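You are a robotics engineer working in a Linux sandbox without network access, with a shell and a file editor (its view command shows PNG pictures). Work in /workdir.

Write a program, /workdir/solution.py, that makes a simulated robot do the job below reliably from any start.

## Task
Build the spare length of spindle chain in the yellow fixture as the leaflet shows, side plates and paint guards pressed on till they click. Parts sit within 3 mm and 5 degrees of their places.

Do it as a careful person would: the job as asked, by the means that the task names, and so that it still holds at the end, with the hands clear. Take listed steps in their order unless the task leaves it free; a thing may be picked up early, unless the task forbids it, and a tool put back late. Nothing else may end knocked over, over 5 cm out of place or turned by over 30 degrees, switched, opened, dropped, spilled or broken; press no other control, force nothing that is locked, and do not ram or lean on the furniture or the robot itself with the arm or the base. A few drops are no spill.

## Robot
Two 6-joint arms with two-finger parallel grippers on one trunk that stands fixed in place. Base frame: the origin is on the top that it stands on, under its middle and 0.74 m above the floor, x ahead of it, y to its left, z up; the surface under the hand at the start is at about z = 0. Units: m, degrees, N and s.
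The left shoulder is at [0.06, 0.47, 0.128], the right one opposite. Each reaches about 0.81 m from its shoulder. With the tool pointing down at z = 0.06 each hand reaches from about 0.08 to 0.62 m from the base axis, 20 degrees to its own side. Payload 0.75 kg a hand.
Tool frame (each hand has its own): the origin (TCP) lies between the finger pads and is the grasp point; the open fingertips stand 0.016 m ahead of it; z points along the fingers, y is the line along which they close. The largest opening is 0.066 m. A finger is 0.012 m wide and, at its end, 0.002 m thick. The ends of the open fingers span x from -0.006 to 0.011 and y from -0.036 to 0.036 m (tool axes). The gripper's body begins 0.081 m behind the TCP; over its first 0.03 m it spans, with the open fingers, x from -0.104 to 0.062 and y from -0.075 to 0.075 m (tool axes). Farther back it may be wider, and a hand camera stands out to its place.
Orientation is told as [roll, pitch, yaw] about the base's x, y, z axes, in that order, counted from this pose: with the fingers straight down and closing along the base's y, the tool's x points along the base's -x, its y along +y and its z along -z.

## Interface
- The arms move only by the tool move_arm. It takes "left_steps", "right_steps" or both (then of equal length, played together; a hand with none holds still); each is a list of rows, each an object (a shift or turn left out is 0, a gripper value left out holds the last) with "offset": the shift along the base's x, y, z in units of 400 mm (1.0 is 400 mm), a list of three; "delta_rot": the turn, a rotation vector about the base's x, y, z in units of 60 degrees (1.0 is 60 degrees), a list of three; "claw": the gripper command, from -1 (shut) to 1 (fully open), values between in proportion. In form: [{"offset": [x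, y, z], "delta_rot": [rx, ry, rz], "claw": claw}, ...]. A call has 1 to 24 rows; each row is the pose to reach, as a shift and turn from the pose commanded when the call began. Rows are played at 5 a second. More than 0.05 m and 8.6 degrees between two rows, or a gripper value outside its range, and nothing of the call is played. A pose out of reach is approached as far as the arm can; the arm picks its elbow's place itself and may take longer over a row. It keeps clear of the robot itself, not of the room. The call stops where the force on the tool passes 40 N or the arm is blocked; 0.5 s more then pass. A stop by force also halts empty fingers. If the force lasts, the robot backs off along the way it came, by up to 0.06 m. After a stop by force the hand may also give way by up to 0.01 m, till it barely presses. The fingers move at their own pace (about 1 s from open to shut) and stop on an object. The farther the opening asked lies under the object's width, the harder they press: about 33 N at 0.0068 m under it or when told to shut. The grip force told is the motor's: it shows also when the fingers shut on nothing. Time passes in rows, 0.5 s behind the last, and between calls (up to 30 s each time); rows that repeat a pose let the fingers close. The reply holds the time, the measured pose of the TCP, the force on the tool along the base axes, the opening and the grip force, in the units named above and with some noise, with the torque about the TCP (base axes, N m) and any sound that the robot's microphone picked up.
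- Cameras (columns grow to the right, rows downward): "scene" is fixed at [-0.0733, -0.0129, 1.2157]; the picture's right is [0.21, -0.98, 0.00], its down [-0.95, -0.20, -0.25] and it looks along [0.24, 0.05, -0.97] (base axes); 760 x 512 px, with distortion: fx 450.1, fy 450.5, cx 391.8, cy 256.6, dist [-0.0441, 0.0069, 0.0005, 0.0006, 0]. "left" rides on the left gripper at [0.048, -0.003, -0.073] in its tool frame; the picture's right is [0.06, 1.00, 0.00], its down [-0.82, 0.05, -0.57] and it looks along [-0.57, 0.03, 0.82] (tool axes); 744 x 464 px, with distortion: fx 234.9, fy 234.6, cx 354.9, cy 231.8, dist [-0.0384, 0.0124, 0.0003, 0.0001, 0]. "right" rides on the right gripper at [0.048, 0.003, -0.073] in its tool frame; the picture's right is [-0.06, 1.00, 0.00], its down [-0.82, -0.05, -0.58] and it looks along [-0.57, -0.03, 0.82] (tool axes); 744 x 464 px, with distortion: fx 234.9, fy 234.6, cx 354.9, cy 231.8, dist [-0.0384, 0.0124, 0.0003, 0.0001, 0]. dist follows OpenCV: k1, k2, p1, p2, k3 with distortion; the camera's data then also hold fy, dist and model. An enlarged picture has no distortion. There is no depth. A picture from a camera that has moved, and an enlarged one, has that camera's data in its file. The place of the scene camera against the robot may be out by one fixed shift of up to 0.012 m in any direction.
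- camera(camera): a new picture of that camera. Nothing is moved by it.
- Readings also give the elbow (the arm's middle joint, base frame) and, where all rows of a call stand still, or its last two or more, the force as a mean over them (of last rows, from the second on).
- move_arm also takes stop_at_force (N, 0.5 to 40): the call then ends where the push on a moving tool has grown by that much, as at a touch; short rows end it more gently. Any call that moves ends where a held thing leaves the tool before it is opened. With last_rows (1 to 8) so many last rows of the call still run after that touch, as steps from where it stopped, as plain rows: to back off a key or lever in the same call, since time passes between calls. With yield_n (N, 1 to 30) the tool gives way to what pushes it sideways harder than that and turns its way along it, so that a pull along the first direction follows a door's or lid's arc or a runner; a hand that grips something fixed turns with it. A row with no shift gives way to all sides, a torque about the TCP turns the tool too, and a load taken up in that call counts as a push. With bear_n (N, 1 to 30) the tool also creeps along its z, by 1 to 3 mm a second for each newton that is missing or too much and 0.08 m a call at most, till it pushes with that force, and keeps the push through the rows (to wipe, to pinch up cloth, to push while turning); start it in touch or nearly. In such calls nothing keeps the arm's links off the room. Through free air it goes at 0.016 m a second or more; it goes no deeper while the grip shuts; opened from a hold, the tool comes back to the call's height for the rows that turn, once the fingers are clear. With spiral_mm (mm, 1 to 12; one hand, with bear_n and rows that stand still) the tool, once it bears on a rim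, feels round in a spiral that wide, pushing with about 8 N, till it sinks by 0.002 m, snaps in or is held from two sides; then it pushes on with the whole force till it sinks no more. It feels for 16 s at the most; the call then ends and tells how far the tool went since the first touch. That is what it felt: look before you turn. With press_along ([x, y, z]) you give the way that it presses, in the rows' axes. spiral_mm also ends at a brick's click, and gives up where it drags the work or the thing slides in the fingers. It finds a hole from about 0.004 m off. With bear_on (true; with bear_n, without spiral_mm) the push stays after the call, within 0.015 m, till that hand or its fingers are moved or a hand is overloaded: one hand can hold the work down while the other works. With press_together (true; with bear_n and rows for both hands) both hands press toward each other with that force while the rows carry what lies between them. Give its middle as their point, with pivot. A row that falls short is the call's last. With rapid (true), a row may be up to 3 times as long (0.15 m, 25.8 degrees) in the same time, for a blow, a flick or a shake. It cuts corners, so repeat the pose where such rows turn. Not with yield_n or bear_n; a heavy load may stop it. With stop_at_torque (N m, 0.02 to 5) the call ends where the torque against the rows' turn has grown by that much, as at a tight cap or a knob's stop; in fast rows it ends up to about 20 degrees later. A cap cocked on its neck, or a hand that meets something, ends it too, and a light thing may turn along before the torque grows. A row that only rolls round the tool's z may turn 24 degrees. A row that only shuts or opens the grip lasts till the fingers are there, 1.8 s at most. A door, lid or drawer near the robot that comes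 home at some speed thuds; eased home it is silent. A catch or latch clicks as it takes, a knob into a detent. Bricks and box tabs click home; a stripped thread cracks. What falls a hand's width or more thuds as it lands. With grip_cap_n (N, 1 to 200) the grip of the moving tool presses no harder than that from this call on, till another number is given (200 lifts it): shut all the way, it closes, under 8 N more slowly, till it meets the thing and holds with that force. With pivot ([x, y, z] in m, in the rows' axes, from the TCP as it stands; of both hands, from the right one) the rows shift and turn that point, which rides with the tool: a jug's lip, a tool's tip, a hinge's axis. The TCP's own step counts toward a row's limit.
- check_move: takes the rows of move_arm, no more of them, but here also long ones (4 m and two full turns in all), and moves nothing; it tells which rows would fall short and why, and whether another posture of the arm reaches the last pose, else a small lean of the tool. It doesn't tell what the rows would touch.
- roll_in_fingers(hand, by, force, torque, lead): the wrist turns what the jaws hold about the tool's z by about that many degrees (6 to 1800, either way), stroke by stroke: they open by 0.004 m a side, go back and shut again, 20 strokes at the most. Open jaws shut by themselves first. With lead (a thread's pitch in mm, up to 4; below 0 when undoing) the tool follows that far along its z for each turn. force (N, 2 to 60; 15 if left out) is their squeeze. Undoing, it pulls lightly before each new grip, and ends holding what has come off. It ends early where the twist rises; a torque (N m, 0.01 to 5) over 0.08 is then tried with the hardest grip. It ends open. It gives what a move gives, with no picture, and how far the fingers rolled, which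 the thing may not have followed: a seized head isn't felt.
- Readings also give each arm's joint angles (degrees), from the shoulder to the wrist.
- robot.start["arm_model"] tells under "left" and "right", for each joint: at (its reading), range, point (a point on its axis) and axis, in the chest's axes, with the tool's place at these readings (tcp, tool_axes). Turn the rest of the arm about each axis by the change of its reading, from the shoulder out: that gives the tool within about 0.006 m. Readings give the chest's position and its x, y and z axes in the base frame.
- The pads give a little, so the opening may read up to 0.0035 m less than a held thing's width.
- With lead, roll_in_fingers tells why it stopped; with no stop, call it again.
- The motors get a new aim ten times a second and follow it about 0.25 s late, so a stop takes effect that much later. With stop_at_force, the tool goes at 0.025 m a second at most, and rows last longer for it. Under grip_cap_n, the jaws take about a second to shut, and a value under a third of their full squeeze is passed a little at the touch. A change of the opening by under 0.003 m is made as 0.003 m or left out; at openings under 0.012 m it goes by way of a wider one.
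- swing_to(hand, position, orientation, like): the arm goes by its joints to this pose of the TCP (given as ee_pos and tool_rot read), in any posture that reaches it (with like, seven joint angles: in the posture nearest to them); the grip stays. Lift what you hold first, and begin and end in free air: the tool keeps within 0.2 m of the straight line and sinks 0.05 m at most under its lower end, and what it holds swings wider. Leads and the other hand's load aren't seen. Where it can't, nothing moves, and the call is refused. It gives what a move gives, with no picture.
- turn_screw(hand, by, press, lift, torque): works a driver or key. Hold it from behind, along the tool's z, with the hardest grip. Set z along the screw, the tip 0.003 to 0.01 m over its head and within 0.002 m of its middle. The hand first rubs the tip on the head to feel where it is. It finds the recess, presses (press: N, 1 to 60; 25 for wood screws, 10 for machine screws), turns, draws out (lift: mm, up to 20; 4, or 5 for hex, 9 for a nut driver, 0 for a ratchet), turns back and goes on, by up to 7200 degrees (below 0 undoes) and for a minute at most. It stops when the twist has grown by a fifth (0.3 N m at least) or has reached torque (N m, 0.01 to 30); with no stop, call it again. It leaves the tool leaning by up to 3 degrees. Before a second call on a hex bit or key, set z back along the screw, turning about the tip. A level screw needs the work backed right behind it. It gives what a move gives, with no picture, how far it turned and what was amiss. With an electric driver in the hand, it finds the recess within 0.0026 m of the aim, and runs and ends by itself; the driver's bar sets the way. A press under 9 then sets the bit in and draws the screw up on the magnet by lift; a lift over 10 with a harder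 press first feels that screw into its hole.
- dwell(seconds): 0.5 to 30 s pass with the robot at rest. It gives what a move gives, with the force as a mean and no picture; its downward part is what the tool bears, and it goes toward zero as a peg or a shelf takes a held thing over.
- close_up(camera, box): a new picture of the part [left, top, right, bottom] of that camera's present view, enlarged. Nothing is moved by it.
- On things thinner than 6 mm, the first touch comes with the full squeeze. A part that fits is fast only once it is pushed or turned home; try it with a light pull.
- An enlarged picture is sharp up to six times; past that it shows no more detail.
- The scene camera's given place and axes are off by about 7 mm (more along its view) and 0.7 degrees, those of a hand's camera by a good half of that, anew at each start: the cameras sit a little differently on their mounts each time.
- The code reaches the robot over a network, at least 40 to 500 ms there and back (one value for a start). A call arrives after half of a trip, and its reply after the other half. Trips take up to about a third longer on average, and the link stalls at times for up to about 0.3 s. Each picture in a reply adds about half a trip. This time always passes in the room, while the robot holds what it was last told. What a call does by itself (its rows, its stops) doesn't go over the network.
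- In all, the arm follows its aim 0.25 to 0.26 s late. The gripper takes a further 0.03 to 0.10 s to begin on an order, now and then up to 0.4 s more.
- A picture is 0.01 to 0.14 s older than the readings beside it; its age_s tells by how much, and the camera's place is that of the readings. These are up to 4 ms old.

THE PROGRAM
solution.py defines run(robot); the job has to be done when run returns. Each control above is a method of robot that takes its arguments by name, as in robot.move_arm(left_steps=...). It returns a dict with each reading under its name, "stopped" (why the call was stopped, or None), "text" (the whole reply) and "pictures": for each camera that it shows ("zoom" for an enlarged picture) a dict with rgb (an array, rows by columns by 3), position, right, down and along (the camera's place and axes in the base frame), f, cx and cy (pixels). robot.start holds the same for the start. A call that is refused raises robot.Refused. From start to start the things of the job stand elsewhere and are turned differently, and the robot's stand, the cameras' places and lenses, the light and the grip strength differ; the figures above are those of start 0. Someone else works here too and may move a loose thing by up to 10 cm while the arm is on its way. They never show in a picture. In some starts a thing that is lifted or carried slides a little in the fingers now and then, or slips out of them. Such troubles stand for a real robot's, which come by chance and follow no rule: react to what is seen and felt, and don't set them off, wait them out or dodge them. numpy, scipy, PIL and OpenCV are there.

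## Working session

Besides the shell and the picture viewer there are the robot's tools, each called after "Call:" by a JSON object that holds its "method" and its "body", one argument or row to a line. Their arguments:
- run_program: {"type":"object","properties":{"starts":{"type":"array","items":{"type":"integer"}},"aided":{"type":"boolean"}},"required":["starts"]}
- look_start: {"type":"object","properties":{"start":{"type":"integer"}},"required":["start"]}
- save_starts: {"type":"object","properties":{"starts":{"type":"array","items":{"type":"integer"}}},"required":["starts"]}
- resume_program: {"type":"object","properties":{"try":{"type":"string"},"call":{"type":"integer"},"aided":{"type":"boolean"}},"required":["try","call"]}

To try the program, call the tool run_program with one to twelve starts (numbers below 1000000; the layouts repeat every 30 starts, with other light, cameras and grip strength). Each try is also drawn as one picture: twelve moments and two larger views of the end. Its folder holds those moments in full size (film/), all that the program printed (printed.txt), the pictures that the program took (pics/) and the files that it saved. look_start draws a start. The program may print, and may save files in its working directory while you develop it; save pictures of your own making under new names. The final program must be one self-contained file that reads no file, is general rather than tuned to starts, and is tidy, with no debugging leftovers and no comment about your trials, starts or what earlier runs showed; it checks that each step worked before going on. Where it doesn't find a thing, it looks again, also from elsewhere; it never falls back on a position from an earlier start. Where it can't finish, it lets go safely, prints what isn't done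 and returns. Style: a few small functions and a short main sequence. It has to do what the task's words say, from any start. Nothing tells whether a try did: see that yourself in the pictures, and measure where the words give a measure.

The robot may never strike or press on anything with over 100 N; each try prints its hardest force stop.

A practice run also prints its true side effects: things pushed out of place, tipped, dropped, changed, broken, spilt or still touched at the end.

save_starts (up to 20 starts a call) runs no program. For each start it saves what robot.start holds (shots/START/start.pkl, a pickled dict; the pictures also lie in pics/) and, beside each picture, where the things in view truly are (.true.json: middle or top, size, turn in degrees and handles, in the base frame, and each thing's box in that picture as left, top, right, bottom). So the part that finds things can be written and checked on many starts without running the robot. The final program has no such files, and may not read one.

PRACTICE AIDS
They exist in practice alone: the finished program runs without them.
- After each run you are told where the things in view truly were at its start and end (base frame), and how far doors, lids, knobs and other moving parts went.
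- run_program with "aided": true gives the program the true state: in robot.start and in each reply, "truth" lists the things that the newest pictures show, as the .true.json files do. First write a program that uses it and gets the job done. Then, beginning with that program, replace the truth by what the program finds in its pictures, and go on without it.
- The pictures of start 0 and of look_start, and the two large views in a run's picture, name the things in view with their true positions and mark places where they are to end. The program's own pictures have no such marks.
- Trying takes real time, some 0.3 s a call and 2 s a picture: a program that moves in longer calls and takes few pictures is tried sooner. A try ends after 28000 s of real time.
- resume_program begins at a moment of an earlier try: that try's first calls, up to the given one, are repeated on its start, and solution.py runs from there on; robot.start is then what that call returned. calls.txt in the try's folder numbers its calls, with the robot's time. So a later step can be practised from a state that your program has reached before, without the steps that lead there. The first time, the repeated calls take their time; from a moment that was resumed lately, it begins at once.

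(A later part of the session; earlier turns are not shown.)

```bash
cd /workdir && cat src/a_geo.py src/b_kin.py src/b_parts.py
```

```text
"""Builds the spare length of spindle chain in the yellow fixture.

Parts are found by laying models of them on the hand cameras' pictures. The same pictures
show how far each arm's readings are out. Every part is looked at before it is taken,
measured in the fingers before it is set in, and checked when it sits."""
from functools import cached_property

import cv2
import numpy as np
from scipy.ndimage import gaussian_filter1d
from scipy.spatial import ConvexHull
from scipy.spatial.transform import Rotation
from scipy.special import expit

MM, DEG = 0.001, np.pi / 180
X, Y, Z = np.eye(3)
inv, norm = np.linalg.inv, np.linalg.norm


class Trouble(Exception):
    """A step did not work out."""


# ---------------------------------------------------------------- poses and shapes

def pose(place=(0, 0, 0), turn=(0, 0, 0)):
    """4x4 poses from places and rotation vectors, one or many."""
    R = Rotation.from_rotvec(np.reshape(turn, (-1, 3))).as_matrix().reshape(np.shape(turn) + (3,))
    T = np.zeros(np.broadcast_shapes(R.shape[:-2], np.shape(place)[:-1]) + (4, 4))
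    T[..., :3, :3], T[..., :3, 3], T[..., 3, 3] = R, place, 1
    return T


def twist(T):
    """Places and rotation vectors of poses, six numbers each."""
    turn = Rotation.from_matrix(T[..., :3, :3].reshape(-1, 3, 3)).as_rotvec()
    return np.concatenate([T[..., :3, 3], turn.reshape(T.shape[:-2] + (3,))], -1)


def apply(T, points):
    return np.asarray(points) @ T[:3, :3].T + T[:3, 3]


def unit(v):
    return v / (norm(v, axis=-1, keepdims=True) + 1e-12)


def spins(count, whole=360):
    return pose(turn=np.outer(np.arange(count) * whole / count * DEG, Z))


# How a surface differs from its surroundings in log red, green and blue.
DARK, LIGHT, YELLOW, GREY, CHROME = (-.3, -1.8, 1.2), (1.5, -.8, .2), (.6, .4, -1), (0.1, -0.1, 0.1), (0, 0, 0)


class Solid:
    """A convex piece of a thing, given by points in mm; without a tone it only hides what is behind it."""

    def __init__(self, points, tone=None):
        self.points = np.asarray(points, float) * MM
        hull = ConvexHull(self.points)
        self.tone, self.faces = tone, hull.equations
        self.planes = np.unique(hull.equations.round(7), axis=0)
        face, corner = np.nonzero(hull.neighbors > np.arange(len(hull.simplices))[:, None])
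        self.sides = np.c_[face, hull.neighbors[face, corner]]
        self.ends = self.points[np.c_[hull.simplices[face, (corner + 1) % 3], hull.simplices[face, (corner + 2) % 3]]]
        self.middle = self.points.mean(0)
        self.radius = norm(self.points - self.middle, axis=1).max()

    def at(self, T):
        return Solid(apply(T, self.points) / MM, self.tone)

    def edges(self, eye):
        """End points of the edges that form the outline as seen from the eye."""
        return self.ends[(self.faces @ np.r_[eye, 1] > 0)[self.sides].sum(1) == 1]

    def met(self, points, eye, margin=0.0):
        """Where the rays from the eye enter the solid, as shares of the way to the points; infinite if they pass it."""
        share = np.full(len(points), np.inf)
        near = unit(points - eye) @ (self.middle - eye) > np.sqrt(max(0, norm(self.middle - eye) ** 2 - (self.radius + margin) ** 2))
        if near.any():
            rise = (points[near] - eye) @ self.planes[:, :3].T
            t = (margin - self.planes @ np.r_[eye, 1]) / np.where(rise == 0, 1e-12, rise)
            enter, leave = np.where(rise < 0, t, 0).max(1), np.where(rise >= 0, t, np.inf).min(1)
            share[near] = np.where(enter <= leave, enter, np.inf)
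        return share


def rings(profile, at=(0, 0)):
    """Points of a turned piece, from (radius, height) pairs."""
    return [(at[0] + r * np.cos(a), at[1] + r * np.sin(a), z) for r, z in profile for a in np.arange(24) * 15 * DEG]


def lathe(profile, tone, at=(0, 0)):
    return Solid(rings(profile, at), tone)


def disc(radius, height, tone, at=(0, 0)):
    return lathe([(radius, height + 0.04), (radius, height + 0.08)], tone, at)


def block(xs, ys, zs, tone, round_by=0.0):
    corners = np.array([(x, y, z) for x in xs for y in ys for z in zs], float)
    out = np.sign(corners - corners.mean(0))
    ways = unit(np.array([(i, j, k) for i in (0, 1) for j in (0, 1) for k in (0, 1)][1:], float))
    return Solid(np.concatenate([corners + round_by * out * (way - 1) for way in ways]), tone)


def link_plate(low, high, tone):
    def half(s):
        return rings([(8, low), (8, high)], (s * 17.5, 0)) + [(s * 5, y, z) for y in (-5.5, 5.5) for z in (low, high)]
    return [Solid(half(-1), tone), Solid(half(1), tone), block((-5, 5), (-5.5, 5.5), (low, high), tone)]
from a_geo import *
# ---------------------------------------------------------------- the arm's build

UPPER, FORE, HAND, CRANK = 0.3059, 0.3, 0.2, 11.31 * DEG
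STEPS = [(0, 0, 0), (0, 0, 0), (0.06, 0, 0.3), (0.2, 0, 0), (0.1, 0, 0), (0, 0, 0)]
AXES = np.array([Z, Y, Y, X, Y, X])
FLANGE = pose(HAND * X, 90 * DEG * Y)
DOWN = pose(turn=180 * DEG * Y)
MASSES = [(1, (0.02, 0, 0.2), 0.8), (2, (0.1, 0, 0), 0.32), (3, (0.05, 0, 0), 0.41), (4, (0.045, 0, 0.01), 0.12), (5, (0.11, 0, 0.015), 0.6)]
SAG = np.array([0, 0.16, 0.17, 0.6, 0.2, 0]) * DEG
STIFFNESS = np.array([43, 265, 227, 10.4, 37.1, 10.4])
FRICTION = np.array([0.24, 0.55, 0.42, 0.14, 0.18, 0.33]) * DEG


def chain(shoulder, q):
    """Poses of the six links and of the tool, for one set of joint angles or many."""
    links = [pose(shoulder)]
    for j in range(6):
        links.append(links[-1] @ pose(STEPS[j], q[..., j, None] * AXES[j]))
    return links[1:] + [links[-1] @ FLANGE]


def joints_for(shoulder, T):
    """Joint angles for tool poses, with the elbow up and the wrist bent down; a straight arm where out of reach."""
    x, y, h = np.moveaxis(T[..., :3, 3] - HAND * T[..., :3, 2] - shoulder, -1, 0)
    waist, far = np.arctan2(y, x), np.sqrt(x * x + y * y + h * h).clip(0.05, UPPER + FORE - 1e-6)
    lift = np.arctan2(np.hypot(x, y), h) - np.arccos((UPPER ** 2 + far ** 2 - FORE ** 2) / (2 * UPPER * far)) - CRANK
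    bend = np.pi / 2 + CRANK - np.arccos((UPPER ** 2 + FORE ** 2 - far ** 2) / (2 * UPPER * FORE))
    W = pose(turn=-(lift + bend)[..., None] * Y) @ pose(turn=-waist[..., None] * Z) @ T @ inv(FLANGE)
    return np.stack([waist, lift, bend, np.arctan2(W[..., 1, 0], -W[..., 2, 0]), np.arccos(W[..., 0, 0].clip(-1, 1)),
                     np.arctan2(W[..., 0, 1], W[..., 0, 2])], -1)


def loads(q):
    """The torque of the arm's own weight on each joint."""
    links, torque = chain(np.zeros(3), q), np.zeros(q.shape)
    for k, middle, mass in MASSES:
        for j in range(1, k + 1):
            lever = (links[k] @ [*middle, 1] - links[j][..., 3])[..., :3]
            torque[..., j] += (np.cross(lever, -9.81 * mass * Z) * (links[j][..., :3, :3] @ AXES[j])).sum(-1)
    return torque
from b_kin import *
# ---------------------------------------------------------------- the things of the job


def finger_solids(gap):
    """The fingers as the hand's camera sees them, in the tool's frame."""
    tip = [(x, y, 16) for x in (-3, 7) for y in (0, 1.6)]
    waist = [(-13.7, 2.9, -15), (12.8, 2.9, -15), (-13.7, 12, -15), (12.8, 16, -15)]
    root = [(-25, 4, -70), (-25, 24, -70), (18, 4, -70), (28, 5, -48), (28, 23, -48), (20, 24, -70)]
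    return [Solid([(x, s * (gap / 2 / MM + y), z) for x, y, z in points], tone)
            for points, tone in ((tip + waist, DARK), (waist + root, None)) for s in (-1, 1)]


def grips(contact, closing, width, depth, tilts, cost=0.0):
    """Ways to hold a part: (tool pose on the part, width, cost).

    The fingers close on the contact point, which lies depth behind their tips, along the part's y turned
    by closing. tilts turn the tool about that line; positive ones bring the camera down."""
    return [(pose(np.multiply(contact, MM), closing * DEG * Z) @ pose(turn=-tilt * DEG * Y) @ DOWN @ pose((-2 * MM, 0, (depth - 16) * MM)),
             width * MM, cost + ((tilt - tilts[0]) / 30) ** 2) for tilt in tilts]


class Kind:
    """A sort of thing.

    boxes stand for it in collision checks: middle, half sizes and rounding in mm. rests are the poses
    in which it can lie on the table, and turns the moves that leave it looking the same."""

    def __init__(self, name, tone, solids, boxes, rests=(np.eye(4),), turns=spins(2), holds=()):
        self.name, self.tone, self.solids, self.boxes = name, tone, solids, np.array(boxes) * MM
        self.rests, self.turns, self.holds = rests, turns, holds
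        self.shades = {DARK: (1, 0, 0), YELLOW: (0, 0, 1)}.get(tone, (0, 1, name in ('tray', 'leaflet')))
        self.points = np.concatenate([solid.points for solid in solids])
        self.middle = (self.points.min(0) + self.points.max(0)) / 2


def lying(height, lean=0.0):
    """The rest of a part on its side, its foot's middle at the height and its top lower by the lean."""
    return pose(height * MM * Z, (90 + lean) * DEG * X)


def pin(u, top):
    return lathe([(3.5, 3.1), (3.5, top - 2.5), (2.25, top)], CHROME, (u, 0))


def flips(height):
    return np.concatenate([spins(2), spins(2) @ pose(height * MM * Z, np.pi * X)])


ENDS = (-17.5, 17.5)
PLATE_BOX = (0, 0, 1.5, 24, 6.5, 0, 1.5)
TILTS = (0, 10, -10, 20, -20, 30, -30, 40, -40, 50, -50, 60, -60)

PIN_LINK = Kind(
    'pin link', DARK, link_plate(0, 3, DARK) + [pin(u, 46) for u in ENDS],
    [PLATE_BOX] + [(u, 0, 23, 0, 0, 19.5, 3.5) for u in ENDS], (np.eye(4), lying(8, 6)),
    holds=grips((0, 0, 16), 90, 42, 5, TILTS))
ROLLER_LINK = Kind(
    'roller link', DARK, link_plate(0, 3, DARK) + link_plate(15, 18, DARK)
    + [lathe([(7.9, 3), (7.9, 15)], DARK, (u, 0)) for u in ENDS] + [disc(4.7, 18, CHROME, (u, 0)) for u in ENDS],
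    [(0, 0, 9, 22, 4.5, 5.5, 3.5)], (np.eye(4), lying(8)),
    holds=grips((0, 0, 16.5), 0, 11, 5, TILTS) + grips((0, 0, 12), 90, 51, 5, TILTS, 0.3))
SIDE_PLATE = Kind(
    'side plate', YELLOW, link_plate(0, 3, YELLOW) + [disc(3.8, 3, GREY, (u, 0)) for u in ENDS], [PLATE_BOX],
    holds=grips((0, 0, 1.5), 0, 11, 5, TILTS))
BLACK_SPINDLE = Kind(
    'black spindle', DARK, [lathe([(r, a), (r, b)], DARK) for r, a, b in ((7, 0, 22), (5.5, 22, 117), (4, 117, 133))],
    [(0, 0, 11, 0, 0, 5, 7), (0, 0, 66, 0, 0, 62, 5.5)], (lying(7, 0.9),), spins(24),
    holds=grips((0, 0, 105), 0, 11, 8, (20, 10, 0, 30, 40, 50, 60)))
SILVER_SPINDLE = Kind(
    'silver spindle', CHROME,
    [lathe([(r, a), (r, b)], CHROME) for r, a, b in ((7, 0, 22), (5.5, 22, 33), (9.5, 33, 53), (5.5, 53, 125), (3.5, 125, 157))],
    [(0, 0, 11, 0, 0, 5, 7), (0, 0, 43, 0, 0, 3, 9.7), (0, 0, 78, 0, 0, 75, 5.5)], (lying(12.3, 3.1),), spins(24),
    holds=grips((0, 0, 112), 0, 11, 8, (20, 10, 0, 30, 40, 50, 60)))
GUARD = Kind(
    'paint guard', LIGHT, [lathe([(10, 0), (10, 22), (7, 25)], LIGHT), lathe([(7, 25), (6, 41), (5, 42)], LIGHT)],
    [(0, 0, 11, 0, 0, 3, 10.3), (0, 0, 32, 0, 0, 4, 7)], (lying(10), np.eye(4)), spins(24),
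    holds=grips((0, 0, 13), 0, 20, 6, (50, 40, 30, 20, 60, 70, 80, 90)) + grips((0, 0, 13), 0, 20, 6, (-50, -40, -60, -70, -80), 1))

FIXTURE = Kind(
    'fixture', YELLOW, [block((-149.3, 149.3), (-29.9, 29.9), (0, 12), YELLOW, 2)]
    + [block((-132.5, 132.5), (s * 8.4, s * 12.9), (10, 18), YELLOW, 1.2) for s in (-1, 1)]
    + [block((s * a, s * b), (-8.25, 8.25), (14.95, 15), GREY) for s in (-1, 1) for a, b in ((25.8, 44.2), (95.8, 132.5))]
    + [disc(4.55, 14, GREY, (u, v)) for u in (-139.4, 139.4) for v in (-20.9, 20.9)] + [pin(u, 36.2) for u in (-122.5, 122.5)],
    [(0, 0, 6, 148, 28.5, 4.5, 1.5), (0, 0, 15, 131, 12, 1.5, 1.5)] + [(u, 0, 25, 0, 0, 8, 3.5) for u in (-122.5, 122.5)])
RACK_PEGS, TRAY_ROWS = np.arange(-125, 126, 50), (-46, 0, 46)
RACK = Kind('rack', LIGHT, [block((-149, 149), (-24.6, 24.6), (0, 10), LIGHT, 1.5)],
            [(0, 0, 5, 148, 24, 4, 1)] + [(u, 0, 20, 0, 0, 10, 3.5) for u in RACK_PEGS])
TRAY = Kind('tray', LIGHT, [block((-34, 34), (-62, 62), (0, 10), LIGHT, 1.5)]
            + [lathe([(6, 10), (6, 20)], None, (u, v)) for u in ENDS for v in TRAY_ROWS],
            [(0, 0, 5, 33, 61, 4, 1)] + [(u, v, 15, 0, 0, 4, 6) for u in ENDS for v in TRAY_ROWS])
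LEAFLET = Kind('leaflet', LIGHT, [Solid([(x + d, y, z) for x, z in ((0, 3), (149, 260)) for y in (-210, 210) for d in (0, 2)], LIGHT)],
               [(50 + 0.577 * z, 0, z / 2 + 8, 50, 212, z / 2 + 8, 1) for z in range(0, 250, 20)], turns=spins(1))
```

```bash
cd /workdir && cat src/c_see.py src/d_hand.py
```

```text
from b_parts import *
# ---------------------------------------------------------------- seeing

CELL = 2 * MM
TABLE = np.stack(np.meshgrid(np.arange(-0.06, 0.72, CELL), np.arange(-0.38, 0.6, CELL), [0.0], indexing='ij'), -1)[:, :, 0]


class View:
    """A picture from a hand's camera."""

    def __init__(self, picture, hand, fingers=True):
        self.hand, self.fingers = hand, finger_solids(hand.gap) if fingers else []
        self.joints = joints_for(hand.shoulder, camera_pose(picture) @ inv(hand.told_mount))
        self.f = np.array([picture['f'], picture.get('fy', picture['f'])])
        self.centre = np.array([picture['cx'], picture['cy']])
        self.dist = np.asarray(picture.get('dist', np.zeros(5)), float)
        self.size = np.array(picture['rgb'].shape[1::-1])
        self.log = np.log(cv2.GaussianBlur(picture['rgb'].astype(np.float32), (0, 0), 0.7) + 12)

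    def camera(self):
        return self.hand.camera(self.joints)

    def project(self, points):
        """Pixels of points given in the camera's frame."""
        xy = points[..., :2] / np.maximum(points[..., 2:], 1e-3)
        r2 = np.minimum((xy ** 2).sum(-1, keepdims=True), 4)
        k1, k2, p1, p2, _ = self.dist
        skew = 2 * xy * (xy @ [p2, p1])[..., None] + r2 * [p2, p1]
        return (xy * (1 + k1 * r2 + k2 * r2 ** 2) + skew) * self.f + self.centre

    def shows(self, points):
        """Which points of the camera's frame lie in the picture and clear of the fingers."""
        pixels, mount = self.project(points), self.hand.mount()
        seen = ((pixels >= 2) & (pixels < self.size - 3)).all(-1) & (points[:, 2] > 0.02)
        for solid in self.fingers:
            seen[seen] = solid.met(apply(mount, points[seen]), mount[:3, 3], 0.7 * MM) > 1
        return seen

    @cached_property
    def likeness(self):
        """Maps of how dark, white and yellow the picture is against the table's colour."""
        spots = apply(inv(self.camera()), TABLE[::5, ::5].reshape(-1, 3))
        d = self.log - np.median(sample(self.log, self.project(spots[self.shows(spots)])[None])[0], axis=0)
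        yellow = expit((d @ np.float32(YELLOW) - 0.5) / 0.1)
        dark = expit(np.maximum((d[..., 2] - d[..., 1] - 0.1) / 0.015, (-d.mean(2) - 0.8) / 0.1)) * (1 - yellow)
        white = expit((d[..., 0] - d[..., 1] - 0.05) / 0.012) * (1 - dark - yellow)
        return np.dstack([dark, white, yellow])


def sample(image, pixels):
    return cv2.remap(image, pixels.astype(np.float32), None, cv2.INTER_LINEAR, borderMode=cv2.BORDER_REPLICATE)


def camera_pose(picture):
    axes = np.c_[picture['right'], picture['down'], picture['along']]
    return pose(picture['position'], Rotation.from_matrix(axes).as_rotvec())


def outline(view, solids, T, cover=(), spacing=6):
    """Visible edge points of solids at T in the camera's frame: points, pixels, normals and tones.

    Edges between like colours are left out. cover lists what else may hide the solids, as pairs of
    solids and their pose in the camera's frame."""
    eye, found = inv(T)[:3, 3], []
    for solid in solids:
        if solid.tone is not None:
            ends = solid.edges(eye)
            lengths = norm(np.diff(view.project(apply(T, ends)), axis=1)[:, 0], axis=1).clip(1e-6, 1500)
            total = np.r_[0, np.cumsum(lengths)]
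            s = np.arange(spacing / 2, total[-1], spacing)
            k = np.searchsorted(total, s) - 1
            way = ends[k, 1] - ends[k, 0]
            points = ends[k, 0] + way * ((s - total[k]) / lengths[k])[:, None]
            out = np.cross(way, points - eye)
            out *= np.sign(((points - solid.middle) * out).sum(1))[:, None]
            found.append(np.c_[points, unit(way), unit(out), np.tile(solid.tone, (len(k), 1))])
    E = np.concatenate(found)
    E = E[view.shows(apply(T, E[:, :3]))]
    beside, nearest, behind = apply(T, E[:, :3] + 0.1 * MM * E[:, 6:9]), np.full(len(E), np.inf), np.zeros((len(E), 3))
    for others, place in [(solids, T), *cover]:
        points, origin = apply(inv(place), beside), inv(place)[:3, 3]
        for solid in others:
            share = solid.met(points, origin)
            behind[share < nearest], nearest = solid.tone or CHROME, np.minimum(share, nearest)
    seen = (nearest > 0.997) & ((E[:, 9:] != behind).any(1) | (nearest > 1.02) & ~behind.any(1))
    E, behind = E[seen], behind[seen]
    pixels, ahead, beyond = (view.project(apply(T, E[:, :3] + d * 1e-4)) for d in (0, E[:, 3:6], E[:, 6:9]))
    normals = unit(ahead - pixels) @ [[0, 1], [-1, 0]]
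    normals *= np.sign((normals * (beyond - pixels)).sum(1))[:, None]
    return E[:, :3], pixels, normals, (E[:, 9:] - behind) * E[:, 9:].any(1)[:, None]


def edge_strength(view, pixels, normals, tones, reach):
    """How much each place along the normals looks like the expected edge, from 0 to 1."""
    s = np.arange(-reach, reach + 1)
    line = pixels[:, None] + s[:, None] * normals[:, None]
    across = (normals @ [[0, 1], [-1, 0]])[:, None]
    colour = sum(sample(view.log, line + k * across) for k in (-2, 0, 2)) / 3
    step = -2.5 * gaussian_filter1d(colour, 1.0, axis=1, order=1)
    contrast = np.where(tones.any(1)[:, None], (step * tones[:, None]).sum(2), 0.6 * norm(step, axis=2))
    contrast = np.maximum(contrast - 0.01, 0)
    around = np.maximum(cv2.dilate(contrast, np.ones((1, 7), np.uint8)), 1e-6)
    return s, (contrast / around) ** 4 * around / (around + 0.08)


def fit(views, solids, T, spread, reach, cover=(), frame=np.eye(4)):
    """Moves solids from the pose T till their edges lie on those in the pictures.

    spread is the expected error of T along and about the axes of frame, a pose on the solids.
    reach holds the distances within which edges are sought, pass by pass. Returns the pose,
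    the share of edge points that were met and the weight of the evidence (6 x 6)."""
    def moved(x):
        return T @ frame @ pose(x[..., :3], x[..., 3:]) @ inv(frame)

    x, prior, eyes = np.zeros(6), np.diag(1 / np.square(spread)), [inv(view.camera()) for view in views]
    for distance in reach:
        lines = []
        for view, eye in zip(views, eyes):
            points, pixels, normals, tones = outline(view, solids, eye @ moved(x), [(s, eye @ at) for s, at in cover])
            if len(points) > 5:
                nudged = view.project(np.array([apply(eye @ M, points) for M in moved(x + 1e-6 * np.eye(6))]))
                scale = view.f[0] / np.median(apply(eye @ moved(x), points)[:, 2])
                lines.append((((nudged - pixels) * normals).sum(2).T * 1e6,
                              *edge_strength(view, pixels, normals, tones, max(4, int(distance * scale)))))
        if not lines:
            return T, 0.0, 0 * prior
        dx = np.zeros(6)
        for shrink in np.repeat(0.6 * 0.7 ** np.arange(5), 3):
            A, b, met = prior.copy(), -prior @ x, []
            for J, s, strength in lines:
                width = max(1.0, shrink * s[-1])
                w = strength * np.exp(-0.5 * ((s - (J @ dx)[:, None]) / width) ** 2)
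                mass = w.sum(1)
                trust = mass / (mass + 0.3) / (6 * width ** 2)
                A += J.T @ (J * trust[:, None])
                b += J.T @ (trust * (w @ s) / (mass + 1e-9))
                met.append(w.max(1))
            dx = np.linalg.solve(A, b)
        x = x + dx
    return moved(x), np.concatenate(met).mean(), A - prior


def top_view(views, height):
    """The likeness maps of all views laid on a level plane; where none sees it, they are undecided."""
    layers = []
    for view in views:
        camera = view.camera()
        points = apply(inv(camera), TABLE + height * Z)
        seen = norm(points, axis=2) < 1.9 * camera[2, 3]
        seen[seen] = view.shows(points[seen])
        layers.append(np.where(seen[..., None], sample(view.likeness, view.project(points)), np.float32(2)))
    layers = np.sort(layers, axis=0)
    count = (layers < 2).sum(0, keepdims=True)
    middle = sum(np.take_along_axis(layers, k, 0)[0] for k in (np.maximum(count - 1, 0) // 2, count // 2)) / 2
    return np.where(count[0], middle, np.float32(0.3))


def template(kind, T):
    """The footprint of a thing at T as two filters: its inside, and a ring around it."""
    half = int(norm(apply(T, kind.points)[:, :2], axis=1).max() / CELL) + 6
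    inside = np.zeros((2 * half + 1,) * 2, np.uint8)
    for solid in kind.solids:
        if solid.tone == kind.tone:
            corners = np.round((apply(T, solid.points)[:, 1::-1] / CELL + half) * 16).astype(np.int32)
            cv2.fillConvexPoly(inside, cv2.convexHull(corners), 1, shift=4)
    away = cv2.distanceTransform(1 - inside, cv2.DIST_L2, 3)
    ring = (away > 1) & (away < 5)
    if kind is LEAFLET:
        ahead = (np.moveaxis(np.indices(inside.shape), 0, -1) - half) @ T[:2, 0] * CELL
        inside, ring = inside * (ahead < 0.02), ring & (ahead < 0.02)
    return [(mask / mask.sum()).astype(np.float32) for mask in (inside, ring)]


def matches(top, kind, rest, allowed, count):
    """The poses whose footprints match the top view best, within the allowed cells."""
    like = top @ np.float32(kind.shades)
    rest = pose(-(apply(rest, kind.middle) * (1, 1, 0) * (kind is not LEAFLET))) @ rest
    size = norm(kind.points, axis=1).max()
    turns = spins(int(np.clip(size / 1.2 / MM, 24, 120))) @ rest
    around = 1 - (like + top.sum(2)) / 2
    scores = np.array([cv2.filter2D(like, -1, inside) + cv2.filter2D(around, -1, ring) - 1
                       for inside, ring in (template(kind, T) for T in turns)])
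    best, found = scores.max(0) * allowed, []
    while len(found) < count and best.max() > 0.25:
        at = np.unravel_index(best.argmax(), best.shape)
        found.append(pose(TABLE[at]) @ turns[scores[:, at[0], at[1]].argmax()])
        best[norm(TABLE - TABLE[at], axis=2) < 0.02] = 0
    return found


def agreement(views, kind, T, cover=()):
    """How well the pictures show the thing's colour inside its outline and not outside, up to 1."""
    steps = []
    for view in views:
        eye = inv(view.camera())
        _, pixels, normals, tones = outline(view, kind.solids, eye @ T, [(s, eye @ at) for s, at in cover], 3)
        own = tones @ kind.tone > 0.5
        if own.any():
            inner, outer = sample(view.likeness, pixels[own] + np.array([-2, 2])[:, None, None] * normals[own]) @ kind.shades
            steps.append(inner - outer)
    return np.concatenate(steps).mean() if steps else 0.0


def level_frame(kind, T):
    """The frame on a thing at T that has its middle and the base's axes."""
    return inv(T) @ pose(apply(T, kind.middle))
from c_see import *
# ---------------------------------------------------------------- moving an arm

# Expected errors of an arm: joint zeros, give per newton metre, the camera's place and turn on its mount.
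ARM_SPREAD = np.r_[np.array([1.5, 1.5, 1.5, 4, 4, 4]) * DEG, np.array([1e-3, .15, .2, 1, 1, 1e-3]) * DEG, [0.1 * MM] * 3, [0.4 * DEG] * 3]


class Hand:
    """One arm. Poses and joint angles are true ones unless they are called read or aimed."""

    def __init__(self, robot, side):
        self.robot, self.side = robot, side
        self.shoulder = np.array([0.06, 0.47 if side == 'left' else -0.47, 0.128])
        self.errors, self.shift, self.lag = np.zeros(18), np.zeros(3), np.zeros(6)
        self.held, self.in_hand, self.synced = None, None, False
        self.note(robot.start)
        self.aim = self.read
        self.told_mount = inv(chain(self.shoulder, self.read)[-1]) @ camera_pose(robot.start['pictures'][side])
        self.wide = View(robot.start['pictures'][side], self)

    def note(self, reply):
        turn = Rotation.from_euler('xyz', reply[self.side + '_tool_rot'], degrees=True).as_rotvec()
        self.read = joints_for(self.shoulder, pose(reply[self.side + '_ee_pos'], turn) @ DOWN)
        self.gap, self.reply = reply[self.side + '_finger_gap'], reply

    def true(self, read, errors=None):
        errors = self.errors if errors is None else errors
        return read + errors[..., :6] + errors[..., 6:12] * loads(read)

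    def mount(self, errors=None):
        """The camera in the tool's frame; its errors turn it about the fingertips, which it is set by."""
        errors = self.errors if errors is None else errors
        tips = pose(16 * MM * Z)
        return tips @ pose(self.shift + errors[..., 12:15], errors[..., 15:]) @ inv(tips) @ self.told_mount

    def camera(self, read, errors=None):
        return chain(self.shoulder, self.true(read, errors))[-1] @ self.mount(errors)

    def tool(self):
        return chain(self.shoulder, self.true(self.read))[-1]

    def joints(self):
        return self.true(self.read)

    def play(self, path, gap=None, push=0.0, free=True, **options):
        """Follows rows of joint angles, aiming past sag and friction; push adds to the aims."""
        reads = 2 * path - self.true(path)
        way, ways = np.zeros(6), []
        for step in np.diff(reads, axis=0, prepend=[self.read]):
            way = np.tanh(step / (0.1 * DEG)) if step.any() else way
            ways.append(way)
        plain = reads - SAG * loads(reads) + FRICTION * np.array(ways)
        aims = spaced(self.shoulder, np.r_[[self.aim], plain - self.lag + push])
        for first in range(0, len(aims), 24):
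            base, rows = chain(self.shoulder, self.aim)[-1], chain(self.shoulder, aims[first:first + 24])[-1]
            claw = {} if gap is None else {'claw': float(np.clip(gap / 0.033 - 1, -1, 1))}
            steps = [{'offset': list((T[:3, 3] - base[:3, 3]) / 0.4), 'delta_rot': list(twist(T @ inv(base))[3:] / (60 * DEG)), **claw}
                     for T in rows]
            self.note(self.robot.move_arm(**{self.side + '_steps': steps}, **options))
            self.aim = aims[first:first + 24][-1]
            if self.reply['stopped']:
                self.aim, self.synced = self.read - SAG * loads(self.read), False
                raise Trouble(f"the {self.side} arm stopped: {self.reply['stopped']}")
        if free:
            self.lag = self.lag + self.read - reads[-1]

    def bend(self, force, point):
        """How far the joints must aim beyond their place to press with a force at a point."""
        links = chain(self.shoulder, self.joints())
        return np.array([np.cross(point - T[:3, 3], force) @ T[:3, :3] @ axis for T, axis in zip(links, AXES)]) / STIFFNESS

    def force(self):
        return np.array(self.reply[self.side + '_ft_force'])

    def sync(self):
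        """Makes sure of the pose that rows count from, by naming it outright."""
        aim = self.read - SAG * loads(self.read)
        T = chain(self.shoulder, aim)[-1]
        turn = Rotation.from_matrix((T @ inv(DOWN))[:3, :3]).as_euler('xyz', degrees=True)
        self.note(self.robot.swing_to(hand=self.side, position=list(T[:3, 3]), orientation=list(turn)))
        self.aim, self.lag, self.synced = aim, np.zeros(6), True

    def line(self, goal, pace=0.02, **options):
        """Moves the tool straight to the goal, by about pace a row at most."""
        start = self.tool()
        step = twist(inv(start) @ goal)
        share = eased(max(norm(step[:3]) / pace, norm(step[3:]) / (5 * DEG)))[:, None]
        self.play(joints_for(self.shoulder, start @ pose(share * step[:3], share * step[3:])), **options)

    def miss(self, goal, point):
        """How far a point of the tool's frame is from where the goal puts it."""
        return apply(self.tool(), point) - apply(goal, point)

    def settle(self, goal, point=np.zeros(3), across=1 * MM, along=1.5 * MM, tries=4):
        for _ in range(tries):
            miss = self.miss(goal, point)
            if norm(miss[:2]) < across and abs(miss[2]) < along:
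                break
            self.play(joints_for(self.shoulder, goal)[None])

    def set_gap(self, gap):
        """Opens or shuts the fingers while the arm stands."""
        row = {'claw': float(np.clip(gap / 0.033 - 1, -1, 1))}
        self.note(self.robot.move_arm(**{self.side + '_steps': [row]}))

    def look(self, points=None):
        """A picture, enlarged about the points if some are given."""
        if points is None:
            return View(self.robot.camera(camera=self.side)['pictures'][self.side], self)
        pixels = self.wide.project(apply(inv(self.camera(self.read)), points))
        low, high = pixels.min(0).clip(0, self.wide.size), pixels.max(0).clip(0, self.wide.size)
        half = self.wide.size * np.clip(((high - low) / self.wide.size).max(), 0.2, 0.8) / 2
        middle = np.clip((low + high) / 2, half, self.wide.size - half)
        return View(self.robot.close_up(camera=self.side, box=[*(middle - half), *(middle + half)])['pictures']['zoom'], self)


def eased(rows):
    """Shares of a way for a move of so many full rows, with a soft start and a softer end."""
    for n in range(1, 200):
        speeds = np.minimum(1, np.minimum((np.arange(n) + 1) / 2, ((n - np.arange(n)) / 3.5) ** 1.5))
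        if speeds.sum() >= rows:
            break
    return np.cumsum(speeds) / speeds.sum()


def strides(shoulder, path):
    """The steps along a path of joint angles, in units of the longest row."""
    T = chain(shoulder, path)[-1]
    steps = twist(inv(T[:-1]) @ T[1:])
    return np.maximum(norm(steps[:, :3], axis=1) / 0.048, norm(steps[:, 3:], axis=1) / (8.3 * DEG))


def spaced(shoulder, path):
    """The path after its first row, with rows put in where a step is too long."""
    return np.concatenate([np.linspace(a, b, int(n) + 2)[1:] for a, b, n in zip(path, path[1:], strides(shoulder, path))])
```

```bash
cd /workdir && cat src/e_plan.py src/f_cell.py src/g_find.py
```

```text
from d_hand import *
# ---------------------------------------------------------------- keeping clear

LOWEST = np.array([-170, -60, -78, -110, 12, -172]) * DEG
HIGHEST = np.array([170, 68, 75, 110, 120, 172]) * DEG
RANDOM = np.random.default_rng(0)


def patch(a, b, c, d, across, along):
    """Balls (x, y, z, radius) that fill the patch between the rows a-b and c-d, given in mm."""
    return np.linspace(np.linspace(a, b, across), np.linspace(c, d, across), along).reshape(-1, 4) * MM


def row(a, b, count):
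    return np.linspace(a, b, count) * MM


FINGER_BALLS = np.r_[patch((-2, .8, 14.7, 1.3), (6, .8, 14.7, 1.3), (-8, 8, -15, 6), (7, 9.5, -15, 7), 3, 7),
                     patch((-11, 10, -27, 8), (11, 11, -27, 9), (-17, 13, -60, 12), (19, 13, -52, 13), 3, 3)]
BODY_BALLS = np.r_[patch((-10, -60, -94, 25), (10, -60, -94, 25), (-10, 60, -94, 25), (10, 60, -94, 25), 2, 6),
                   row((52, 0, -79, 18), (30, 0, -95, 16), 2), row((-88, 0, -113, 35), (0, 0, -130, 33), 3)]
WRIST_BALLS = row((0, 0, -165, 32), (0, 0, -200, 34), 2)
FOREARM_BALLS = row((0, 0, 0, 42), (240, 0, 0, 32), 6)
UPPER_BALLS = row((0, 0, 150, 32), (0, 0, 300, 38), 4)

# The table, the wall to the left, the camera's pole and the feet of the arms.
ROOM = [(np.eye(4), np.array([(300, 0, -101, 900, 1200, 100, 1), (300, 671, 400, 900, 100, 500, 1), (0, 0, 20, 0, 0, 45, 52)]
                             + [(60, y, 0, 0, 0, 80, 75) for y in (-470, 470)]
                             + [(60, y, -60, 0, 0, 0, 125) for y in (-470, 470)]) * MM),
        (pose(0.08 * Z, -17 * DEG * Y), np.array([(0, 0, 250, 0, 0, 250, 38)]) * MM)]
# What may stand on the table before it has been looked at.
UNSEEN = [(np.eye(4), np.array([(300, 0, 0, 400, 900, 100, 1), (550, 0, 0, 200, 900, 175, 1)]) * MM),
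          (pose(0.45 * X), LEAFLET.boxes * (1, 1, 1, 1, 5, 1, 1))]


class Obstacles:
    """Rounded boxes, from pairs of a pose and the boxes in it."""

    def __init__(self, groups):
        backs = np.concatenate([inv(T @ pose(boxes[:, :3])) for T, boxes in groups])
        sizes = np.concatenate([boxes[:, 3:] for _, boxes in groups]).astype(np.float32)
        self.backs, self.half, self.rounding = backs[:, :3].transpose(1, 2, 0).astype(np.float32), sizes[:, :3].T, sizes[:, 3]

    def distance(self, points):
        points = np.concatenate([points, np.ones_like(points[..., :1])], -1).astype(np.float32)
        squares = sum(np.maximum(abs(points @ self.backs[k]) - self.half[k], 0) ** 2 for k in range(3))
        return (np.sqrt(squares) - self.rounding).min(-1)


def arm_boxes(hand):
    links = chain(hand.shoulder, hand.joints())
    return [(links[k], np.array(boxes) * MM) for k, boxes in
            ((1, [(0, 0, 150, 0, 0, 150, 45)]), (2, [(150, 0, 0, 150, 0, 0, 45)]), (6, [(-20, 0, -90, 60, 45, 80, 35)]))]


def balls_of(kind, T):
    """Balls that fill a thing's boxes at the pose T."""
    balls = []
    for box in kind.boxes:
        radius = max(box[6], 3 * MM)
        ticks = [np.linspace(c - h, c + h, int(np.ceil(1.3 * h / radius)) + 1) for c, h in zip(box[:3], box[3:6])]
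        balls += [(*apply(T, point), radius) for point in np.stack(np.meshgrid(*ticks), -1).reshape(-1, 3)]
    return np.array(balls)


def clearance(hand, obstacles, q, gap, load=np.zeros((0, 4))):
    """The least distance of arm, hand and load from the obstacles and from one another, for each row of q."""
    links, finger = chain(hand.shoulder, q), FINGER_BALLS + (0, gap / 2, 0, 0)
    groups = [(6, BODY_BALLS), (2, FOREARM_BALLS), (1, UPPER_BALLS), (6, np.r_[WRIST_BALLS, finger, finger * (1, -1, 1, 1), load])]
    places = [(links[k][:, None, :3, :3] @ balls[:, :3, None])[..., 0] + links[k][:, None, :3, 3] for k, balls in groups]
    outer = obstacles.distance(np.concatenate(places, 1)) - np.concatenate([balls[:, 3] for _, balls in groups])
    own = norm(places[0][:, :, None] - places[1][:, None], axis=3) - BODY_BALLS[:, 3, None] - FOREARM_BALLS[:, 3]
    return np.minimum(outer.min(1), own.min((1, 2)) + 0.01)


def strain(q):
    """How awkward postures are; infinite outside the range that is used."""
    room = np.minimum(q - LOWEST, HIGHEST - q)
    return np.where((room > 0).all(-1), 0.6 * np.exp(-room.clip(0) / (12 * DEG)).sum(-1), np.inf)


def find_path(hand, obstacles, goal, gap, load):
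    """Rows of joint angles on a smooth, clear curve from where the arm is to the goal."""
    start = hand.joints()

    def curve(bend):
        return lambda t: start + np.outer(t, goal - start) + 3 * np.outer(t * (1 - t) ** 2, bend[0]) + 3 * np.outer(t * t * (1 - t), bend[1])

    ends = clearance(hand, obstacles, np.array([start, goal]), gap, load).clip(None, 0.012) - 0.002
    for size in np.linspace(0, 1, 400):
        bend = [0.9 * size ** 0.6 * (RANDOM.uniform(0.2, 1) * np.array([0, -1, 0, 0, 0.7, 0]) + RANDOM.normal(size=6) * (.3, .1, .4, .5, .4, .8))
                + sign * (goal - start) / 3 * RANDOM.choice([0, 1]) for sign in (-1, 1)]
        path = curve(bend)
        q = path(np.linspace(0, 1, 20))
        if size and ((q < np.minimum(LOWEST, start) - 2 * DEG) | (q > np.maximum(HIGHEST, start) + 2 * DEG)).any():
            continue
        for count in (12, int(strides(hand.shoulder, q).sum() * 8) + 12):
            t = np.linspace(0, 1, count)
            gone = np.r_[0, np.cumsum(strides(hand.shoulder, path(t)))] * 0.048
            needed = np.minimum(0.012, np.minimum(ends[0] + 0.15 * gone, ends[1] + 0.15 * (gone[-1] - gone)))
            if (clearance(hand, obstacles, path(t), gap, load) < needed).any():
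                break
        else:
            return path(np.interp(eased(gone[-1] / 0.044) * gone[-1], gone, t))
    raise Trouble(f'no clear way for the {hand.side} arm')
from e_plan import *
# ---------------------------------------------------------------- the work place

OPEN = 0.066
# Tool places, turns about the vertical and tilts from which the table is looked over; the first is the arm's rest.
VIEWPOINTS = {'left': [((0.31, 0.38, 0.26), 0, 0), ((0.26, 0.14, 0.25), 0, -12), ((0.20, 0.20, 0.25), 180, 5), ((0.27, 0.15, 0.21), -90, 10),
                       ((0.37, 0.22, 0.25), 0, 0), ((0.26, 0.22, 0.24), 80, -15)],
              'right': [((0.30, -0.47, 0.26), 0, 0), ((0.27, -0.10, 0.25), 0, -12), ((0.20, -0.12, 0.25), 180, 5), ((0.27, -0.13, 0.21), 90, 10),
                        ((0.40, -0.12, 0.26), 0, 12)]}
SIGHTING_FLOOR = np.diag(np.square([0.3 * MM] * 3 + [0.1 * DEG] * 3))


def tool_pose(place, yaw, tilt):
    return pose(place, yaw * DEG * Z) @ pose(turn=-tilt * DEG * Y) @ DOWN


class Thing:
    def __init__(self, kind, T):
        self.kind, self.pose, self.seat = kind, T, None

    def middle(self):
        return apply(self.pose, self.kind.middle)


class Cell:
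    """The robot and what is known of the things around it."""

    def __init__(self, robot):
        self.hands = [Hand(robot, side) for side in ('left', 'right')]
        self.fixture, self.things, self.sightings, self.fences = None, [], [], UNSEEN

    def other(self, hand):
        return self.hands[hand is self.hands[0]]

    def all(self, kind):
        return [thing for thing in self.things if thing.kind is kind]

    def cover(self):
        """The tall things, which may hide others."""
        return [(thing.kind.solids, thing.pose) for thing in self.things if thing.kind in (BLACK_SPINDLE, SILVER_SPINDLE)]

    def obstacles(self, hand, without=None, arms=True):
        things = [(thing.pose, thing.kind.boxes) for thing in self.things if thing not in (without, hand.held)]
        return Obstacles(ROOM + self.fences + things + (arm_boxes(self.other(hand)) if arms else []))

    def move(self, hand, goal, gap=None):
        """Takes the tool to the goal on a clear way, the other arm having gone to its rest."""
        self.rest(self.other(hand))
        self.travel(hand, goal, gap)

    def rest(self, hand):
        goal = tool_pose(*VIEWPOINTS[hand.side][0])
        if norm(hand.miss(goal, np.zeros(3))) > 0.05:
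            self.travel(hand, goal)

    def travel(self, hand, goal, gap=None):
        if not hand.synced:
            hand.sync()
        load = balls_of(hand.held.kind, hand.in_hand) if hand.held else np.zeros((0, 4))
        hand.play(find_path(hand, self.obstacles(hand), joints_for(hand.shoulder, goal), max(hand.gap, gap or 0), load), gap)

    def sight(self, view, T, weight):
        """Notes where a view shows the fixture."""
        self.sightings.append((view.hand, view.joints, inv(view.camera()) @ T, inv(inv(weight + 1e-3 * np.eye(6)) + SIGHTING_FLOOR)))

    def calibrate(self, rounds=3):
        """Finds the arms' errors and the fixture's place that explain all sightings best."""
        x = np.r_[twist(self.fixture.pose)[[0, 1, 5]], self.hands[0].errors, self.hands[1].errors]
        prior = np.diag(np.r_[0.0, 0, 0, ARM_SPREAD ** -2, ARM_SPREAD ** -2])
        for _ in range(rounds):
            trials = x + 1e-6 * np.eye(len(x) + 1, len(x), -1)
            fixtures, A, b = pose(trials[:, :3] * (1, 1, 0), trials[:, :3] * Z), prior.copy(), -prior @ x
            for hand, read, seen, weight in self.sightings:
                errors = np.split(trials[:, 3:], 2, axis=1)[self.hands.index(hand)]
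                misses = twist(inv(hand.camera(read, errors) @ seen) @ fixtures)
                J, W = (misses[1:] - misses[0]).T * 1e6, weight / (1 + misses[0] @ weight @ misses[0] / 12)
                A, b = A + J.T @ W @ J, b - J.T @ W @ misses[0]
            x = x + np.linalg.solve(A, b)
        self.fixture.pose = pose(x[:3] * (1, 1, 0), x[:3] * Z)
        self.hands[0].errors, self.hands[1].errors = np.split(x[3:], 2)


def find_fingertips(hand):
    """Sets where the camera sits on the hand from a picture of the open fingers."""
    view = hand.look(apply(hand.tool(), np.array([(0, -50, 16), (0, 50, 16), (25, 0, 16), (-15, 0, 0)]) * MM))
    fingers, view.fingers, tool = view.fingers, [], view.camera() @ inv(hand.mount())
    T, score, _ = fit([view], fingers, tool, [4 * MM] * 3 + [1e-4] * 3, np.array([12, 6, 3, 1]) * MM)
    hand.shift = hand.shift - (inv(tool) @ T)[:3, 3]
    return score
from f_cell import *
# ---------------------------------------------------------------- finding things

LOOSE = {PIN_LINK: 3, ROLLER_LINK: 4, GUARD: 4}
LEVEL = np.array([10 * MM, 10 * MM, 1 * MM, 0.01, 0.01, 0.3])


def nearest_turn(kind, T, like):
    """Of the poses that look the same as T, the one nearest to like."""
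    options = T @ kind.turns
    return options[norm(twist(inv(like) @ options)[:, 3:], axis=1).argmin()]


def area(x_low, x_high, y_low, y_high):
    return (TABLE[..., 0] > x_low) & (TABLE[..., 0] < x_high) & (TABLE[..., 1] > y_low) & (TABLE[..., 1] < y_high)


def register(cell, views):
    """Finds the fixture in the views, and by it the errors of the arms."""
    known = len(cell.sightings)
    for view in views:
        guesses = [cell.fixture.pose] if cell.fixture else []
        if not any(sighting[0] is view.hand for sighting in cell.sightings):
            guesses += matches(top_view([view], 12 * MM), FIXTURE, np.eye(4), area(0.1, 0.42, -0.2, 0.3), 2)
        fits = [fit([view], FIXTURE.solids, T, [0.02] * 3 + [0.06] * 3, np.array([20, 12, 6, 3]) * MM) for T in guesses]
        T, score, weight = max(fits, key=lambda found: found[1], default=(None, 0, None))
        if score > 0.55:
            cell.fixture = cell.fixture or Thing(FIXTURE, T)
            cell.sight(view, nearest_turn(FIXTURE, T, cell.fixture.pose), weight)
            cell.calibrate()
    if cell.fixture:
        del cell.sightings[known:]
        for view in views:
            T, score, weight = fit([view], FIXTURE.solids, cell.fixture.pose, [0.005] * 3 + [0.02] * 3, np.array([8, 4, 2]) * MM)
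            if score > 0.55:
                cell.sight(view, T, weight)
        cell.calibrate()


def examine(views, kind, T, cover=()):
    """Lays a thing that rests near T on the views; returns its pose and how good the match is, up to 1."""
    good = [view for view in views if view.shows(apply(inv(view.camera()) @ T, kind.points)).mean() > 0.3
            and norm(view.camera()[:3, 3] - T[:3, 3]) < 2.2 * view.camera()[2, 3]]
    T, score, _ = fit(good, kind.solids, T, LEVEL, np.array([9, 5, 2]) * MM, cover, level_frame(kind, T))
    return T, (score + agreement(good, kind, T, cover)) / 2 * (1 if len(good) > 1 else 0.85)


def free_cells(cell, margin):
    """The cells of the table that are ours and on which nothing known stands."""
    ground = ROOM + cell.fences + [(thing.pose, thing.kind.boxes) for thing in cell.things]
    free = Obstacles(ground).distance(TABLE[::2, ::2] + 12 * MM * Z) > margin
    return free.repeat(2, 0).repeat(2, 1)[:len(TABLE), :TABLE.shape[1]] & (TABLE[..., 1] > cell.border - 0.02)


def find_border(cell, top):
    """Fences off what lies beyond the yellow line to the right."""
    yellow = top[..., 2].mean(0) * (TABLE[0, :, 1] < -0.15)
    cell.border = TABLE[0, yellow.argmax(), 1] if yellow.max() > 0.25 else TABLE[0, 0, 1]
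    cell.fences = [(pose(cell.border * Y), np.array([(450, -125, 0, 270, 100, 25, 1), (450, -150, 0, 270, 100, 95, 1), (620, -150, 0, 120, 100, 260, 1)]) * MM)]


def find_stand(cell, views, top, kind, allowed):
    found = [examine(views, kind, T) for T in matches(top, kind, np.eye(4), allowed & free_cells(cell, 0.005), 3)]
    T, quality = max(found, key=lambda match: match[1], default=(None, 0))
    if quality > 0.4:
        cell.things.append(Thing(kind, T))
        cell.things[-1].quality = quality  #DEV
        cell.things += stock(views, kind, T)


def stock(views, kind, T):
    """The side plates on the tray or the spindles in the rack."""
    if kind is TRAY:
        return [Thing(SIDE_PLATE, T @ pose((0, v * MM, 20 * MM))) for v in TRAY_ROWS]
    slots = [T @ pose((u * MM, 0, 10 * MM)) for u in RACK_PEGS if kind is RACK]
    slots.sort(key=lambda slot: -agreement(views, BLACK_SPINDLE, slot))
    return [Thing(BLACK_SPINDLE if k < 4 else SILVER_SPINDLE, slot) for k, slot in enumerate(slots)]


def find_loose(cell, views, top, kinds):
    """Adds things of these kinds that lie on the table, the best matches first, till their number is full."""
    allowed, cover = free_cells(cell, 4 * MM), cell.cover()
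    found = [(kind, *examine(views, kind, T, cover)) for kind in kinds for T in matches(top, kind, kind.rests[0], allowed, 9)]
    cell.found = found  #DEV
    for kind, T, quality in sorted(found, key=lambda match: -match[2]):
        thing = Thing(kind, T)
        thing.quality = quality  #DEV
        if (quality > 0.45 and len(cell.all(kind)) < LOOSE[kind]
                and all(norm(thing.middle()[:2] - other.middle()[:2]) > 0.025 for other in cell.things if other.kind in LOOSE)):
            cell.things.append(thing)


def take_stock(cell, views):
    top = top_view(views, 6 * MM)
    find_border(cell, top)
    cell.things = [cell.fixture]
    for kind, allowed in ((RACK, area(0.25, 0.7, -1, 1)), (TRAY, area(0, 0.5, -1, 1)), (LEAFLET, area(0.4, 0.7, -0.2, 0.55))):
        find_stand(cell, views, top, kind, allowed)
    find_loose(cell, views, top, LOOSE)
    return top
```

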